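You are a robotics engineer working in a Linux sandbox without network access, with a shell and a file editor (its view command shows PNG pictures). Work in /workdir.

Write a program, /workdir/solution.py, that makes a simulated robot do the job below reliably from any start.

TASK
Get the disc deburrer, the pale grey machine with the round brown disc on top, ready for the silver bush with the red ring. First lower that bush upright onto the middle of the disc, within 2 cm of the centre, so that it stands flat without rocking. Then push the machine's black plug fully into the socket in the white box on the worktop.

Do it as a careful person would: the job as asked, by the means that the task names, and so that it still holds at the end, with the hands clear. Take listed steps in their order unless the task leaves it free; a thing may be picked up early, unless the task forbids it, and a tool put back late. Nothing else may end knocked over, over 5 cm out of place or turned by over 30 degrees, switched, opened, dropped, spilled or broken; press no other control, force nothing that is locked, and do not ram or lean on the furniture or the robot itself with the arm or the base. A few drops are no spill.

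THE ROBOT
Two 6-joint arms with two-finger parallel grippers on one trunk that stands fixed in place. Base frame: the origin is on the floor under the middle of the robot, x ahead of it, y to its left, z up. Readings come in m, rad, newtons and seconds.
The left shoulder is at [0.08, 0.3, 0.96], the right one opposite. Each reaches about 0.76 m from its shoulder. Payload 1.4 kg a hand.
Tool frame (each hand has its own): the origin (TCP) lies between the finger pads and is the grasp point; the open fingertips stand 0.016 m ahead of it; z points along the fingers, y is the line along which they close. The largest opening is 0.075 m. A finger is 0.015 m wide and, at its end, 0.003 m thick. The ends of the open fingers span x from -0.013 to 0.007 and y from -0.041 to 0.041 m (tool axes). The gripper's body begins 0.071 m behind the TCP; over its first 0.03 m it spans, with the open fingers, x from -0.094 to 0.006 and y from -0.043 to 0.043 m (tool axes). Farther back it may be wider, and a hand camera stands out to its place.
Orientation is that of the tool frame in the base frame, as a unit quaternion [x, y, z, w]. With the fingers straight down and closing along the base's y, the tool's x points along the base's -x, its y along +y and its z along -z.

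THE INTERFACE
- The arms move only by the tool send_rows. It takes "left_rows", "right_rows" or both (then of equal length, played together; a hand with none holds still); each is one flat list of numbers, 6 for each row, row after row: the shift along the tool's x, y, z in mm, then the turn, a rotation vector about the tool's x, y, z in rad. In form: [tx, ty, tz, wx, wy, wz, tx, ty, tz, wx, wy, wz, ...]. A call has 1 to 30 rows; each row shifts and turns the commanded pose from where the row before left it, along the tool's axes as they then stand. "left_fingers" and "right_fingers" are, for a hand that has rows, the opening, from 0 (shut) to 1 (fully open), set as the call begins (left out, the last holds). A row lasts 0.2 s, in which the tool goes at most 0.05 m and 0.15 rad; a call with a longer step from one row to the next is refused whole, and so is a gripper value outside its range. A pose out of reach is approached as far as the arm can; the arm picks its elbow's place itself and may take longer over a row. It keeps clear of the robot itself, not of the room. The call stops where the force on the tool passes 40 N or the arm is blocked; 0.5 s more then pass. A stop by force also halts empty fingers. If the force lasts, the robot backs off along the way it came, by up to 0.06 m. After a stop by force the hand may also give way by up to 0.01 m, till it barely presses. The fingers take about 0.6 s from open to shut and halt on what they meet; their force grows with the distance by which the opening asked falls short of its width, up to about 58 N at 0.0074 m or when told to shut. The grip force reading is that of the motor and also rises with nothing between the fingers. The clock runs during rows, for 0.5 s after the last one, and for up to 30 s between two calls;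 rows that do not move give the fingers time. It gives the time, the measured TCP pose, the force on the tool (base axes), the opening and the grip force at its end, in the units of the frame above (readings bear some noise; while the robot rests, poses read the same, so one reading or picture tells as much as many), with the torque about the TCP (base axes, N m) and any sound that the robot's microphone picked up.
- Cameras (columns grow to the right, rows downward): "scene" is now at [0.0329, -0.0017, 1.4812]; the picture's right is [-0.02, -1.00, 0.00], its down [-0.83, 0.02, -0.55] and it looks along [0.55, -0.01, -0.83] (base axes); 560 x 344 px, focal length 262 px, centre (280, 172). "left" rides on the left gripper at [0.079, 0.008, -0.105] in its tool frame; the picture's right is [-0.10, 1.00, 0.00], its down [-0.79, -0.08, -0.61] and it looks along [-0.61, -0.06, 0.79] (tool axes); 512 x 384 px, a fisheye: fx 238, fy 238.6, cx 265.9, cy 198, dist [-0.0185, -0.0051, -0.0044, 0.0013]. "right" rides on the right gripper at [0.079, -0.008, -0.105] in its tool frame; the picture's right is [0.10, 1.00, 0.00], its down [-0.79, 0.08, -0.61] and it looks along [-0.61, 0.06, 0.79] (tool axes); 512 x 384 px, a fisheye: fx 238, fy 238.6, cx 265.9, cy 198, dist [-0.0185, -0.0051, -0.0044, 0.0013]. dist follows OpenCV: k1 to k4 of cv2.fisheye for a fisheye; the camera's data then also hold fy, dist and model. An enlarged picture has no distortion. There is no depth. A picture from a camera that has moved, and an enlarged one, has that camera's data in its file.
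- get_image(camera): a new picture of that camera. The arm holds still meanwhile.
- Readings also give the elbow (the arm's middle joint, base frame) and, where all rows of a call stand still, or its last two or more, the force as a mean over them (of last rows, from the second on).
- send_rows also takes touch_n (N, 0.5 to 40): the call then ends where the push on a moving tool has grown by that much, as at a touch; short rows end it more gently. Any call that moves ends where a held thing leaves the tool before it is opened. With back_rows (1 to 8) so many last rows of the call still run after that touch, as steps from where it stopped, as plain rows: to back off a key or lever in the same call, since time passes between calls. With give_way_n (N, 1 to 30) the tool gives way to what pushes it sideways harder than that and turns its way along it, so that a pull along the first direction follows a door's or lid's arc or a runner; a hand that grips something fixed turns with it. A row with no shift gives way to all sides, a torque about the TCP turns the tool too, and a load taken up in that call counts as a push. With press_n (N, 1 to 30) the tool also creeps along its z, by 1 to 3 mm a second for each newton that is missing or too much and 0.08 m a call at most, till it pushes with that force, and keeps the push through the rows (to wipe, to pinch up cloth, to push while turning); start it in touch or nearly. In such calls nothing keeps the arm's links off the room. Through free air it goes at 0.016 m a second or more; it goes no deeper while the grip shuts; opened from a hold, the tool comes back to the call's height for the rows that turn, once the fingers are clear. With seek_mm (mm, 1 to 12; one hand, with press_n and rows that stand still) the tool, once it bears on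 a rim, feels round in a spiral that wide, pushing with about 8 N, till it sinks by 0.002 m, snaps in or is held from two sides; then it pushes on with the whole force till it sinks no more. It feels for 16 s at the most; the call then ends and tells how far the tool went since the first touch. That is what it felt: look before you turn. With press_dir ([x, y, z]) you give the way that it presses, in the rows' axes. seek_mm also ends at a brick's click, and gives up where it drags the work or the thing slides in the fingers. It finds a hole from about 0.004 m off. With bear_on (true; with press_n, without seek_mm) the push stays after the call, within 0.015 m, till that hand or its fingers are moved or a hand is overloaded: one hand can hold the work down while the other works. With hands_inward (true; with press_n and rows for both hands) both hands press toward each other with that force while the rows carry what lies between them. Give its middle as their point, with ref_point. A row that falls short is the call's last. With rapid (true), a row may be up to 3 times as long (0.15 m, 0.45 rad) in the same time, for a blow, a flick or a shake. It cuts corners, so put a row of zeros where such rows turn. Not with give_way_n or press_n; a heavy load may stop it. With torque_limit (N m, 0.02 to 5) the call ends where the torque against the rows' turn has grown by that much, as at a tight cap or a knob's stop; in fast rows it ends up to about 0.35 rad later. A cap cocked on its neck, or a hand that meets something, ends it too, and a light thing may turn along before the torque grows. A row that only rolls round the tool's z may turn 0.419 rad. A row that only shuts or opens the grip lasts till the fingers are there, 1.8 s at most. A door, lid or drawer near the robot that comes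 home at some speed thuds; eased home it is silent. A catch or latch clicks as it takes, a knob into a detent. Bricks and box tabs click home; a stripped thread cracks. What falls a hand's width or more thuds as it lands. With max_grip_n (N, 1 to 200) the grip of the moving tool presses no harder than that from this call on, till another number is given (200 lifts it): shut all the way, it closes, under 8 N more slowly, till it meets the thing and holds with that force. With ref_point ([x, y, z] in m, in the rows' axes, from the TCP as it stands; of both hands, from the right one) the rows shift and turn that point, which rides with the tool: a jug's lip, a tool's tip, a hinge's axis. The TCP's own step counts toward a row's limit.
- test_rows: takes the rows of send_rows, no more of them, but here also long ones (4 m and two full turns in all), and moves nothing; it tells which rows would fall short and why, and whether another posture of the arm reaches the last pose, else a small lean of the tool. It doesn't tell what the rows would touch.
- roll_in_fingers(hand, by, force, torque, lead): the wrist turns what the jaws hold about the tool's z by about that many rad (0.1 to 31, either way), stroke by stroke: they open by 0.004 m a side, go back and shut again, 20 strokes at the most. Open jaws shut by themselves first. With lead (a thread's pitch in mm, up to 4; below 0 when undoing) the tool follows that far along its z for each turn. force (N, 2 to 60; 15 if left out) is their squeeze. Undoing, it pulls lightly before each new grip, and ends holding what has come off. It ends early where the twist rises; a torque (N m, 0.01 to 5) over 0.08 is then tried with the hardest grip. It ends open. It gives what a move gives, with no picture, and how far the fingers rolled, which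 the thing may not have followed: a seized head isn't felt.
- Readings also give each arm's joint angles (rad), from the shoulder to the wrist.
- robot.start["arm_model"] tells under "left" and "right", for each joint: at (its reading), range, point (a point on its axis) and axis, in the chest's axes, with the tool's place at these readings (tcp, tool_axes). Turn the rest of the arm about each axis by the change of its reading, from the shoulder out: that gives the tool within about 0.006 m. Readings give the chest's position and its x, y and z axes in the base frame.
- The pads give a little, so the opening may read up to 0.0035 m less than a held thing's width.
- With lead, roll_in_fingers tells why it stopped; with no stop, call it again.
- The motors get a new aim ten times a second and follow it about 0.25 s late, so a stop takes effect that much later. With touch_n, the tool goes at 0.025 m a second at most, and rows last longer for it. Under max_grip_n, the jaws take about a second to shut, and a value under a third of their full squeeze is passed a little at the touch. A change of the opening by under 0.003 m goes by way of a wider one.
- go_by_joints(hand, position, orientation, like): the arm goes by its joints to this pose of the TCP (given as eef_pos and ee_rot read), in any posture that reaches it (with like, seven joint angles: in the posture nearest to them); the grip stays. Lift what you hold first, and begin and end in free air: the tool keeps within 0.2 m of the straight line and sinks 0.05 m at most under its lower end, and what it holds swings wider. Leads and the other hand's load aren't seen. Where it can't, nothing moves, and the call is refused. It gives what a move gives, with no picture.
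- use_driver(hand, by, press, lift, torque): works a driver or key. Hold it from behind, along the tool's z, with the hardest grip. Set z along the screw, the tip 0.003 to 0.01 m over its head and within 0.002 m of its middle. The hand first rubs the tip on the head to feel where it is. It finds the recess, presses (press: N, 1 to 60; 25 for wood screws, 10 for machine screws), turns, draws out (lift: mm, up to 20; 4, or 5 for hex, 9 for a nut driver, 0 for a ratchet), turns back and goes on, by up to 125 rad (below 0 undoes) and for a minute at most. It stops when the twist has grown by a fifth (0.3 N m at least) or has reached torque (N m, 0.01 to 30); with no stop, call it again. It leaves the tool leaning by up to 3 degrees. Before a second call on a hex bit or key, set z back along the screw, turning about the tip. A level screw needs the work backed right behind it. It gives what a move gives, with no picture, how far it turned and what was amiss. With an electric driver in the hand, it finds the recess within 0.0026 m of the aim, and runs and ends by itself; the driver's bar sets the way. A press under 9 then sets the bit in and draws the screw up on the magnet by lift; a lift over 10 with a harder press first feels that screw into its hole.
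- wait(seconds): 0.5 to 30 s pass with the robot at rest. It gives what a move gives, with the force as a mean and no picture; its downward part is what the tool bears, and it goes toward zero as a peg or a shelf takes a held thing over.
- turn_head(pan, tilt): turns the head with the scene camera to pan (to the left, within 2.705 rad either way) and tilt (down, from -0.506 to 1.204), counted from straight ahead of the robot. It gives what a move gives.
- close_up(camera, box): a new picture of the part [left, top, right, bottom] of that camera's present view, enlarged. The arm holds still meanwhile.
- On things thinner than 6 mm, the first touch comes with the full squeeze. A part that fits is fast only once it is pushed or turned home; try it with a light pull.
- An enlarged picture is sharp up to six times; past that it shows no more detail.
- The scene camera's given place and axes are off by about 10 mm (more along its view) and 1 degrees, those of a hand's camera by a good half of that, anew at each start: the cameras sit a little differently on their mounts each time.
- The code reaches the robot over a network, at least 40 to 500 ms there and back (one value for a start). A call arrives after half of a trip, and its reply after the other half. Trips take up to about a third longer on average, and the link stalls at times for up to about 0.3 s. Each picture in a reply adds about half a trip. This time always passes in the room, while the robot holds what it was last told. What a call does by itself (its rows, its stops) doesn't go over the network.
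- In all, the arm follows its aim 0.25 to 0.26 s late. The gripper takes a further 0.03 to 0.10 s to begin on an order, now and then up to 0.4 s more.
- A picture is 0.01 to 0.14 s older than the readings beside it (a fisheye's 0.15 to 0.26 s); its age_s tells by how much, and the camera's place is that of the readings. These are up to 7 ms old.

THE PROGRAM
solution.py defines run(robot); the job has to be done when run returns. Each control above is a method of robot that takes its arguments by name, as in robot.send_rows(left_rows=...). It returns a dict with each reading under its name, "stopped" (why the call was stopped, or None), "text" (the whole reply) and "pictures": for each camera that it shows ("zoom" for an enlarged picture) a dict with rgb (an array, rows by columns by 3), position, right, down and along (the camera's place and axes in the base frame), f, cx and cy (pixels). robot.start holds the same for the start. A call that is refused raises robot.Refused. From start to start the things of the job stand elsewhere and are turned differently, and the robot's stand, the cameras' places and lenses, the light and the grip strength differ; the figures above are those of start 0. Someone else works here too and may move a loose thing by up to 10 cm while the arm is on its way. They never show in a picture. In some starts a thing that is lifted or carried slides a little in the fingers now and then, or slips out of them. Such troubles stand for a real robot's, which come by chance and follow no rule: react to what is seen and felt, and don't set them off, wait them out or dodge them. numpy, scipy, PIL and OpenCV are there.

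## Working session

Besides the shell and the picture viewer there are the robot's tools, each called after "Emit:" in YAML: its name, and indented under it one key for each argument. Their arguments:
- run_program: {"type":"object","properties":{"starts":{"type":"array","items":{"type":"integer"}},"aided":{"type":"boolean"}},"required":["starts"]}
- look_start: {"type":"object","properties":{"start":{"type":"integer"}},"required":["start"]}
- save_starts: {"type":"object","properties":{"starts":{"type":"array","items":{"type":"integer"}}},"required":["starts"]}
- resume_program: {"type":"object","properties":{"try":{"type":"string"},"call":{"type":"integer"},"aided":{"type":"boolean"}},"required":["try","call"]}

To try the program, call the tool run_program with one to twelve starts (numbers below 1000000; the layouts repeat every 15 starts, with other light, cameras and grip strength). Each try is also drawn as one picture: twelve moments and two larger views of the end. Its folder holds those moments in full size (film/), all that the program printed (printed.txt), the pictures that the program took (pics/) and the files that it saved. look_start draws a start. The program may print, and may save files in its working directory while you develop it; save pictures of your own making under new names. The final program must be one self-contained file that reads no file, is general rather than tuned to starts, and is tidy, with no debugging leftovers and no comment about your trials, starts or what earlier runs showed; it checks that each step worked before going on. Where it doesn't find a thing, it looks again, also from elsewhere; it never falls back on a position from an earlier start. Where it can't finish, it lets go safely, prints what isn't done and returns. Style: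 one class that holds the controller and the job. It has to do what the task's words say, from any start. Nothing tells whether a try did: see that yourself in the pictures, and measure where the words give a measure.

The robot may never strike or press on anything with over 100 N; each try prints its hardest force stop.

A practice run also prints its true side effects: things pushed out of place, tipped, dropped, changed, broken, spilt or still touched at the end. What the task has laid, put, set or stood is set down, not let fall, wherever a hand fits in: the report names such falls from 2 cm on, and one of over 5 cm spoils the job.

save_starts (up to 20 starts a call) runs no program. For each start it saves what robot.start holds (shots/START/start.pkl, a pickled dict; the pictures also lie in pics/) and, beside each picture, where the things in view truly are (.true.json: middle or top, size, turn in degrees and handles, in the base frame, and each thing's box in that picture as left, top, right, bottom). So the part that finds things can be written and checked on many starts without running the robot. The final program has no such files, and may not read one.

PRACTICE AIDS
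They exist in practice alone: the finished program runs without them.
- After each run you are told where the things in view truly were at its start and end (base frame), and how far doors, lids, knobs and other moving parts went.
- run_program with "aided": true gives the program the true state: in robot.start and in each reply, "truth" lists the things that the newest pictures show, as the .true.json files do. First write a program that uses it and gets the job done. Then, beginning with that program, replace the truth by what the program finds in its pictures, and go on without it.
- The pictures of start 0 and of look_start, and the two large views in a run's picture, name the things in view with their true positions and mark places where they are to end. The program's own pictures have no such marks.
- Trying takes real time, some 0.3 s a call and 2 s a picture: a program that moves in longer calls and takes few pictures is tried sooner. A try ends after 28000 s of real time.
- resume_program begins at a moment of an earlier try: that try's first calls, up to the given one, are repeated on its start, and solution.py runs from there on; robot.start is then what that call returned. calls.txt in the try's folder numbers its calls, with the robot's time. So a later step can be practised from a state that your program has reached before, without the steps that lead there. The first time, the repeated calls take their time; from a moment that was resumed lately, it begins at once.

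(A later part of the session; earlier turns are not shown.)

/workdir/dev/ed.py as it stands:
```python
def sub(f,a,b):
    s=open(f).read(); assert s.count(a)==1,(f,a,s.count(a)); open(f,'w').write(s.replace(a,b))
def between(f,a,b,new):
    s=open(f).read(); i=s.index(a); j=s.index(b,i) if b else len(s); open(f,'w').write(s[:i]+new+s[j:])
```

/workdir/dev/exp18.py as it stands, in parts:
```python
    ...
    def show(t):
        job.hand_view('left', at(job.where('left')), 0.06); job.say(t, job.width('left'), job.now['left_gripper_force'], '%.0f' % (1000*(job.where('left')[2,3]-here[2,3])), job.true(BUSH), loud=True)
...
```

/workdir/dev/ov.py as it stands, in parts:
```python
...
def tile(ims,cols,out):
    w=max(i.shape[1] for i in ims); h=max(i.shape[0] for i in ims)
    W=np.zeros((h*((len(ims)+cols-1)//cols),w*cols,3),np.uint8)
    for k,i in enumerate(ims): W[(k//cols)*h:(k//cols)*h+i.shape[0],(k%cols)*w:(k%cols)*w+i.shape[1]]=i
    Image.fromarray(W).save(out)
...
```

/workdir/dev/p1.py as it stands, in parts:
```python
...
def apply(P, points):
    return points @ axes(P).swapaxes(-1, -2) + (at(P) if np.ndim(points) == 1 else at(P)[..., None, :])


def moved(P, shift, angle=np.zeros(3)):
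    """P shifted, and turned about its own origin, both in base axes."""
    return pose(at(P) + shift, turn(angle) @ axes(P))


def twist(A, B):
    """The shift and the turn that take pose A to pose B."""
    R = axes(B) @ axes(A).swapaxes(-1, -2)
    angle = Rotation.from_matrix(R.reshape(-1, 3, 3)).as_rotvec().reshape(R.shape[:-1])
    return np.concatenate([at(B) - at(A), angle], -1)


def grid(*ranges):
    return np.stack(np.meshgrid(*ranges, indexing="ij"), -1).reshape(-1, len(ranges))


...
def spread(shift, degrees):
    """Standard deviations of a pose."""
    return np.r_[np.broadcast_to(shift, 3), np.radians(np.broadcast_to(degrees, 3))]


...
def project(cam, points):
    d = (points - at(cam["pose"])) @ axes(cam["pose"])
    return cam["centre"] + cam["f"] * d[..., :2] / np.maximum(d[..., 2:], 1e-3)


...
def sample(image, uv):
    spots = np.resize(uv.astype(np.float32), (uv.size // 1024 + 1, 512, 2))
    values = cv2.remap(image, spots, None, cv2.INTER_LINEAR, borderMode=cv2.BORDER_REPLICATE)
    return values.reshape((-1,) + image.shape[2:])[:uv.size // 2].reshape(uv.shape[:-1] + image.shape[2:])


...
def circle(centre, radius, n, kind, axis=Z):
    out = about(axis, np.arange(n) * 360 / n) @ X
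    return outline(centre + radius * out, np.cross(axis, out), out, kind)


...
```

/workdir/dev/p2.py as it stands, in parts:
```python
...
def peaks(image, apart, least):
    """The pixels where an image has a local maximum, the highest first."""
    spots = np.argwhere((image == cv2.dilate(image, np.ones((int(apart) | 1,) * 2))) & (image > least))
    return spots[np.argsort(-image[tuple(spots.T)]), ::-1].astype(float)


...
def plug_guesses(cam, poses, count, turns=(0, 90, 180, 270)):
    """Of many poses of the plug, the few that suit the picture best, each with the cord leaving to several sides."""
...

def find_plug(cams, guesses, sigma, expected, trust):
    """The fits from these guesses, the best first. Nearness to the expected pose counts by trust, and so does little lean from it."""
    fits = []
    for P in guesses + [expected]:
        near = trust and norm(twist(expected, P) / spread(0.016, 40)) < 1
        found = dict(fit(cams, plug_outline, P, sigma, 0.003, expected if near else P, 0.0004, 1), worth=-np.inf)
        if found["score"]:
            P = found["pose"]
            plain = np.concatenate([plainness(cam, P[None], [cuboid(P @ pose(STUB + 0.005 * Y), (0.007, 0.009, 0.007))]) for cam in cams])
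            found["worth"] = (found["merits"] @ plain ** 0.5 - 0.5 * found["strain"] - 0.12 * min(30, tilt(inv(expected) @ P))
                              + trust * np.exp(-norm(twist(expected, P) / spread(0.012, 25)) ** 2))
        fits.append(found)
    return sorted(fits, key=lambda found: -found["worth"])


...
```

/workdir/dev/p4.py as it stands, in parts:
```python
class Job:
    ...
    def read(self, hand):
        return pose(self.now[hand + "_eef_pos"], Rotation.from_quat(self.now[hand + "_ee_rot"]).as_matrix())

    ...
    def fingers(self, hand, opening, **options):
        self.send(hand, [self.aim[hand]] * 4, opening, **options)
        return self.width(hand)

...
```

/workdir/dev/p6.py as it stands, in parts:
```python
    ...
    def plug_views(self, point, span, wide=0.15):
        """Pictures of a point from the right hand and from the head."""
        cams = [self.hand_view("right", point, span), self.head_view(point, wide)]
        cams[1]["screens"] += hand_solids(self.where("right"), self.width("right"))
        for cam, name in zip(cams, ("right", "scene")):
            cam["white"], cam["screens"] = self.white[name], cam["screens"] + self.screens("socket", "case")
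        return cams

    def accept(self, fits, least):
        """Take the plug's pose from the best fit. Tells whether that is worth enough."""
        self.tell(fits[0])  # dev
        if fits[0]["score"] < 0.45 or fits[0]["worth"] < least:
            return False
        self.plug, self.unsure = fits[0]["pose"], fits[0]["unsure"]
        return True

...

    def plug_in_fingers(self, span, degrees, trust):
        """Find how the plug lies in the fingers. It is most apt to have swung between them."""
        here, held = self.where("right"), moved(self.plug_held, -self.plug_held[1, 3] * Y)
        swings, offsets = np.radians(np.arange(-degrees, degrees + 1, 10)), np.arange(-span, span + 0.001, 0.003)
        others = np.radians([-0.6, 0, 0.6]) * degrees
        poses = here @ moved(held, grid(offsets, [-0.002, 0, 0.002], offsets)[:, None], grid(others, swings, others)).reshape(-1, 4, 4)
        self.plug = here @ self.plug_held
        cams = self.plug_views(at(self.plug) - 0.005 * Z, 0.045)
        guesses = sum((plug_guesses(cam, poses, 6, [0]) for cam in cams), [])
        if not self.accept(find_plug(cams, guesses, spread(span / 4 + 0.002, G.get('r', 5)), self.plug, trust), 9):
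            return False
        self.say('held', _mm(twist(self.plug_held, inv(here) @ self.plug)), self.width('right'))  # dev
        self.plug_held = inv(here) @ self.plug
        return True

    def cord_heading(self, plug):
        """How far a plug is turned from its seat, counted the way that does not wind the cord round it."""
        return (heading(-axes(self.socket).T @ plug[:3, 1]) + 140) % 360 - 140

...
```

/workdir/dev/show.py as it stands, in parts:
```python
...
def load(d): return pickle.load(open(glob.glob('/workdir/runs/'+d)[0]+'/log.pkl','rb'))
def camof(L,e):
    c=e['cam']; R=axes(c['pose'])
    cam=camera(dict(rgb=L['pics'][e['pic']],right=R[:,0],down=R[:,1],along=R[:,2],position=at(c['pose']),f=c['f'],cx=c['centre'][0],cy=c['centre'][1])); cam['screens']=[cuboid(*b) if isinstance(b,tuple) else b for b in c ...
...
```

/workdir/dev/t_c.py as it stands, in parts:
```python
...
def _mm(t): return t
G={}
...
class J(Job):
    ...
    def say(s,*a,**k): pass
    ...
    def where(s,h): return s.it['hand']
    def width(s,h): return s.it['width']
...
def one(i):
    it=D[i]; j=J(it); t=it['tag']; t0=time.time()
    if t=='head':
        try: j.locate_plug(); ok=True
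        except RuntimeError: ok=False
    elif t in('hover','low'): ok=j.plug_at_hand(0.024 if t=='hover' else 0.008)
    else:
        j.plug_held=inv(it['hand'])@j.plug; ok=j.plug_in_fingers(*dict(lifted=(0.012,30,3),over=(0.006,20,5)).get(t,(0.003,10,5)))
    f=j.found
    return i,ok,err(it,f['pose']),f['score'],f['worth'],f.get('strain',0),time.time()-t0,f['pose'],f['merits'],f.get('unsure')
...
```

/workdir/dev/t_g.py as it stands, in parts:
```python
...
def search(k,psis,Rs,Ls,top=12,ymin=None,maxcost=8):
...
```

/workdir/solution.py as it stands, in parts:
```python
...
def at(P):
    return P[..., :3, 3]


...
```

View /workdir/dev/t.png

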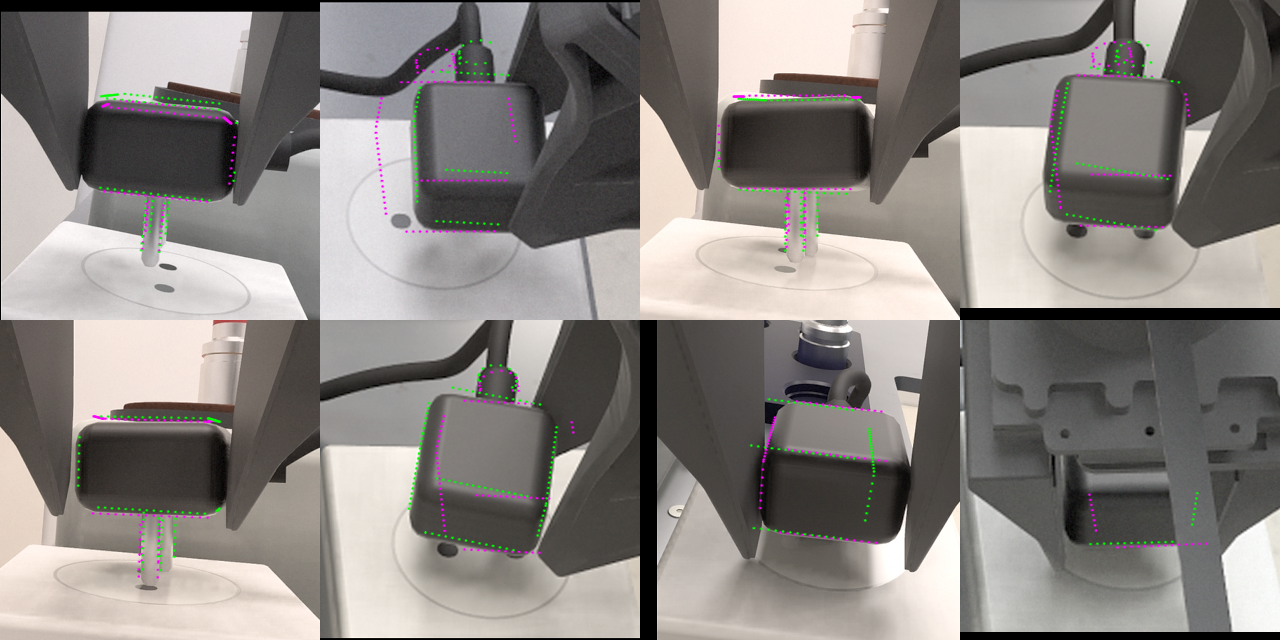

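```bash
cd /workdir/dev; awk '$1>=215 && $1<=272 || ($2>=215 && $2<=272 && $1=="*")' ../runs/069_start8/lines.txt | grep -v "held\|across" | sed -E 's/ +/ /g' | cut -c1-130 | head -24
cat > /tmp/e2.py <<'E'
exec(open('/workdir/dev/ed.py').read())
between('p6.py', "    def plug_in_fingers(self", "    def cord_heading", '''    def plug_in_fingers(self):
        """Find how the plug lies in the fingers. It is most apt to have swung between them."""
        here, held = self.where("right"), moved(self.plug_held, -self.plug_held[1, 3] * Y)
        offsets, swings, skews = np.arange(-0.012, 0.013, 0.003), np.radians(np.arange(-30, 31, 10)), np.radians([-12, 0, 12])
        poses = here @ moved(held, grid(offsets, [-0.002, 0.002], offsets)[:, None], grid(skews, swings, skews)).reshape(-1, 4, 4)
        self.plug = here @ self.plug_held
        cams = self.plug_views(at(self.plug) - 0.005 * Z, 0.045)
        guesses = sum((plug_guesses(cam, poses, 8, [0]) for cam in cams), [])
        if not self.accept(find_plug(cams, guesses, spread(G.get('s', 0.004), G.get('r', 5)), self.plug, G.get('t', 4), G.get('n', 0.008)), 9):
            return False
        self.say('held', _mm(twist(self.plug_held, inv(here) @ self.plug)), self.width('right'))  # dev
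        self.plug_held = inv(here) @ self.plug
        return True

''')
sub('p2.py',"def find_plug(cams, guesses, sigma, expected, trust):","def find_plug(cams, guesses, sigma, expected, trust, near_=0.016):")
sub('p2.py',"spread(0.016, 40)) < 1","spread(near_, near_ * 2500)) < 1")
sub('t_c.py',"j.plug_in_fingers(*dict(lifted=(0.012,30,3),over=(0.006,20,5)).get(t,(0.003,10,5)))","j.plug_in_fingers()")
E
python3 /tmp/e2.py; export OMP_NUM_THREADS=1; time python3 t_c.py over,aim,pushed
```

```text
 216 447.1 settle right True 3 [ 0.1 1. -0.2 0.3 -0.3 -0.1] lead [-2.9 -6.9 10. -1.5 -0.8 -1.2]
 218 448.5 bearings right True 0.67 0.43 [-0.8 2.5 -1.2 0. 0.1 0.7]
 219 448.5 plug aim 0.86 0.80 w30 [-2.5 3.1 25.4] yaw 92 tilt 0 TRUE [-2. 3. 26.] yaw 91.0 tilt 2
 225 456.5 settle right True 5 [ 0.1 -0.3 -0.5 -0.1 0.5 -0.2] lead [ -0.1 -10. 3.2 -2.1 -0.4 -1.3]
 231 466.2 bearings right True 0.42 0.52 [-1.5 -7.4 4.1 -0.5 -0.4 -0.2]
 232 466.2 plug pushed 0.90 0.65 w25 [-3.1 -6.3 11.5] yaw 91 tilt 2 TRUE [ 0. 1. 10.] yaw 90.0 tilt 3
 239 477.2 settle right False 4 [-6.5 -6.5 -9.4 -1.7 2.5 -0. ] lead [ 28.1 29.1 47.1 7.7 -11.1 -0.7]
 241 478.6 bearings right True 0.54 0.31 [-1.6 -4.5 -2.6 -0.5 0.5 -0.3]
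 242 478.6 plug aim 0.89 0.64 w25 [-2.9 -7.7 13.1] yaw 89 tilt 4 TRUE [ 0. 1. 11.] yaw 89.0 tilt 3
 243 478.6 settle right False 0 [ -8.2 -10.7 -9.8 -3.1 2.8 -1.2] lead [ 28.1 29. 47. 7.7 -11.1 -0.7]
 249 490.2 bearings right True 0.47 0.37 [ 2.8 1.8 1.8 0.3 -0.4 -0.1]
 250 490.2 plug pushed 0.90 0.62 w24 [-2.4 -7.2 11.7] yaw 90 tilt 3 TRUE [ 0. 1. 11.] yaw 89.0 tilt 3
 257 501.2 settle right False 4 [-6. -8.8 -9.1 -2. 2.5 -0.1] lead [ 27.6 42.4 48.2 9.8 -10.9 0.5]
 259 502.6 bearings right True 0.54 0.32 [-1.3 -3. -3.3 -0.4 0.4 -0.1]
 260 502.6 plug aim 0.84 0.62 w21 [-2. -7.3 12.6] yaw 85 tilt 7 TRUE [ 0. 1. 11.] yaw 89.0 tilt 5
 261 502.6 settle right False 0 [ -7.4 -9.6 -10.6 -7. 2.3 -5.3] lead [ 27.6 42.4 48.2 9.8 -10.9 0.5]
 267 514.3 bearings right True 0.72 0.35 [ 2.6 10.4 1.8 0.9 -0.6 0.3]
 268 514.3 plug pushed 0.83 0.60 w22 [-1.1 0.3 11.1] yaw 86 tilt 7 TRUE [ 0. 1. 11.] yaw 89.0 tilt 5
over    n9 ok9 p80 [1.2 1.9 1.  0.7 1.4] old [1.8 3.3 1.2 1.1 2.2] med [ 0.3 -0.1 -0.7 -0.4 -0.6] t 1.7 worth [28. 34. 41.] score [0.64 0.71 0.78]
aim     n48 ok48 p80 [1.5 2.6 1.3 0.9 1.4] old [1.8 6.5 1.2 7.9 2.1] med [-0.6 -0.  -0.7 -0.  -0.1] t 1.6 worth [19. 26. 40.] score [0.47 0.68 0.77]
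    30 047_start3 True [-1.  8. -2.  2. -1.] tilt 7 0.52 w27 s0.9 [27. -4.]
    437 069_start8 True [-2. -8.  2. -0.  1.] tilt 3 0.76 w26 s0.3 [26.  2.]
    439 069_start8 True [-2. -9.  1. -1.  1.] tilt 5 0.75 w28 s0.1 [26.  5.]
pushed  n27 ok27 p80 [1.7 1.9 1.1 1.  1.3] old [ 1.8  5.8  1.  11.2  2.3] med [-0.2 -0.2 -0.8  0.   0.1] t 1.7 worth [20. 23. 43.] score [0.67 0.7  0.74]
    436 069_start8 True [-2. -7.  1.  1. -1.] tilt 3 0.81 w26 s0.3 [25.  2.]
    438 069_start8 True [-2. -8.  1. -0.  1.] tilt 3 0.80 w28 s0.1 [28.  2.]
real	1m10.814s
user	2m16.313s
sys	0m2.121s
```

```bash
cd /workdir/dev; python3 - <<'E'
import re,glob,numpy as np
R=[]
for f in glob.glob('/workdir/runs/04[789]_*/lines.txt')+glob.glob('/workdir/runs/0[56][0-9]_*/lines.txt'):
    L=open(f).read().split('\n')
    for i,l in enumerate(L):
        m=re.search(r'bearings right (\w+) ([\d.]+) ([\d.]+) \[(.*)\]',l)
        if m:
            t=re.search(r'plug (\w+)',L[i+1]); v=np.array(m[4].split(),float)
            R.append((f.split('/')[3],l.split()[0],t[1] if t else '-',m[1],float(m[2]),float(m[3]),np.linalg.norm(v[:3]),np.linalg.norm(v[3:])))
for tag in('hover','low','over','aim','pushed','left','-'):
    r=[x for x in R if x[2]==tag]; a=np.array([x[4:] for x in r])
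    print(tag,len(r),'fails',sum(x[3]=='False' for x in r),'score',np.percentile(a[:,0],[0,5,20,50]).round(2),'shown',np.percentile(a[:,1],[0,5,50]).round(2),'jump',np.percentile(a[:,2],[50,90,97,100]).round(1))
for x in R:
    if x[4]<0.58: print(x[:4],np.round(x[4:],2))
E
```

```text
hover 68 fails 8 score [0.26 0.4  0.67 0.78] shown [0.23 0.39 0.96] jump [ 2.2  7.3 11.8 14.4]
low 59 fails 7 score [0.21 0.4  0.6  0.79] shown [0.17 0.41 0.86] jump [1.1 2.6 3.4 4.4]
over 24 fails 2 score [0.38 0.41 0.64 0.72] shown [0.71 0.97 1.  ] jump [ 2.6  5.9  7.7 10. ]
aim 50 fails 1 score [0.41 0.57 0.63 0.72] shown [0.31 0.51 0.85] jump [1.1 4.1 4.6 5.4]
pushed 54 fails 2 score [0.35 0.44 0.53 0.6 ] shown [0.35 0.53 0.99] jump [ 1.7  3.8  6.5 10.9]
left 79 fails 0 score [0.69 0.73 0.76 0.79] shown [0.31 0.4  0.48] jump [ 2.5  4.2 10.4 18.4]
- 24 fails 4 score [0.71 0.72 0.73 0.83] shown [0.1  0.11 0.34] jump [1.5 2.8 3.3 3.8]
('047_start4', '113', 'pushed', 'True') [0.46 1.   1.6  0.22]
('049_start13', '178', 'pushed', 'True') [0.57 0.99 2.39 0.14]
('049_start13', '185', 'pushed', 'True') [0.54 0.74 1.46 0.14]
('048_start12', '106', 'pushed', 'True') [0.54 0.84 1.73 0.2 ]
('048_start7', '118', 'pushed', 'True') [0.53 1.   1.3  0.14]
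('049_start8', '129', 'pushed', 'False') [0.37 0.91 0.   0.  ]
('048_start8', '117', 'pushed', 'True') [0.5  1.   2.92 0.22]
('048_start8', '136', 'pushed', 'True') [0.55 0.96 2.5  0.32]
('048_start8', '155', 'pushed', 'True') [0.54 0.93 2.61 0.17]
('048_start8', '217', 'pushed', 'True') [0.52 1.   2.1  0.2 ]
('047_start3', '147', 'pushed', 'True') [0.56 1.   3.06 0.37]
('047_start3', '169', 'pushed', 'True') [0.53 1.   3.02 0.33]
('047_start3', '208', 'pushed', 'True') [0.57 1.   3.13 0.45]
('047_start3', '296', 'pushed', 'True') [0.45 0.9  1.85 0.3 ]
('048_start14', '69', 'hover', 'False') [0.28 1.   0.   0.  ]
('048_start14', '76', 'low', 'False') [0.21 1.   0.   0.  ]
('047_start0', '112', 'pushed', 'True') [0.54 1.   1.58 0.1 ]
('048_start13', '197', 'pushed', 'True') [0.53 0.95 1.75 0.32]
('047_start6', '115', 'pushed', 'True') [0.48 1.   1.04 0.22]
('049_start2', '113', 'pushed', 'True') [0.46 0.96 1.69 0.14]
('069_start8', '211', 'over', 'False') [0.38 0.71 0.   0.  ]
('069_start8', '231', 'pushed', 'True') [0.42 0.52 8.59 0.67]
('069_start8', '241', 'aim', 'True') [0.54 0.31 5.44 0.77]
('069_start8', '249', 'pushed', 'True') [0.47 0.37 3.78 0.51]
('069_start8', '259', 'aim', 'True') [0.54 0.32 4.65 0.57]
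('062_start14', '105', 'over', 'True') [0.49 0.97 1.58 0.45]
('062_start14', '125', 'pushed', 'True') [0.45 0.81 2.29 0.32]
('067_start11', '102', 'over', 'False') [0.41 1.   0.   0.  ]
('067_start11', '107', 'aim', 'False') [0.41 0.81 0.   0.  ]
('067_start11', '115', 'pushed', 'False') [0.35 0.88 0.   0.  ]
('058_start5', '76', 'low', 'True') [0.57 0.79 2.09 0.17]
('058_start5', '139', 'hover', 'True') [0.57 0.48 3.02 0.33]
('058_start5', '146', 'low', 'False') [0.23 0.53 0.   0.  ]
('058_start5', '196', 'low', 'False') [0.41 0.54 0.   0.  ]
('069_start11', '75', 'low', 'True') [0.57 0.89 0.59 0.1 ]
('069_start11', '114', 'hover', 'True') [ 0.55  0.58 14.37  5.44]
('069_start11', '132', 'hover', 'False') [0.4  0.74 0.   0.  ]
('069_start11', '139', 'hover', 'True') [ 0.52  0.94 14.06  3.6 ]
('069_start11', '157', 'hover', 'False') [0.41 0.71 0.   0.  ]
('069_start11', '163', 'hover', 'False') [0.39 0.97 0.   0.  ]
('069_start11', '170', 'low', 'False') [0.36 0.95 0.   0.  ]
('069_start11', '195', 'hover', 'False') [0.26 0.78 0.   0.  ]
('069_start11', '215', 'hover', 'False') [0.42 0.71 0.   0.  ]
('069_start11', '219', 'low', 'True') [0.42 0.71 3.71 1.67]
('059_start11', '75', 'low', 'True') [0.55 0.81 2.05 0.37]
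('061_start11', '76', 'low', 'True') [0.43 0.92 0.75 0.33]
('069_start0', '268', 'pushed', 'True') [0.56 1.   0.62 0.14]
('058_start11', '75', 'low', 'True') [0.53 0.86 1.43 0.3 ]
('058_start11', '95', 'over', 'True') [0.44 1.   5.9  1.16]
('058_start11', '121', 'hover', 'True') [0.54 0.67 3.68 0.22]
('058_start11', '128', 'low', 'True') [0.52 0.78 1.68 0.1 ]
```

```bash
cd /workdir/dev; python3 - <<'E'
exec(open('/workdir/dev/show.py').read().split("if __name__")[0])
def find_edge(cam, socket, level):
    """How far to the side of the socket the worktop ends."""
    along, across = np.linspace(0.09, 0.26, 30), np.arange(-0.15, -0.035, 0.0005)
    strip = sample(cam["rgb"], project(cam, apply(socket, grid(along, across, [level])))).reshape(len(along), -1, 3)
    step = np.median(norm(np.gradient(strip, axis=1), axis=2), axis=0)
    return across[peaks(step[None], 15, 0.4 * step.max())[:, 0].max().astype(int)]
for d in sorted(glob.glob('/workdir/runs/04[789]_*')+glob.glob('/workdir/runs/069_*')):
    L=load(d.split('/')[-1]); e=L['log'][0]; print('%.1f'%(1000*find_edge(camof(L,e),L['state']['socket'],-0.039)),end=' ')
L=load('069_start11'); e=L['log'][0]; cam=camof(L,e); S=L['state']['socket']; im=gam(L['pics'][e['pic']],0.8).copy()
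im=cv2.resize(im,None,fx=2,fy=2,interpolation=cv2.INTER_CUBIC)
for q in project(cam,apply(S,grid(np.arange(-0.1,0.31,0.05),[-0.045,-0.1,-0.15,-0.2],[-0.039]))): cv2.circle(im,tuple(int(2*x) for x in q),2,(255,0,0),-1)
tile([im],1,'/workdir/dev/t.png')
E
```

```text
-52.0 -51.5 -54.0 -41.5 -52.5 -53.0 -53.0 -50.5 -52.5 -52.5 -36.0 -52.5 -51.5 -52.0 -51.5 -50.5 -52.5 -36.0 -54.0 -41.5 -51.0 -52.0 -50.5 -35.5 -53.0 -51.5 -52.0 
```

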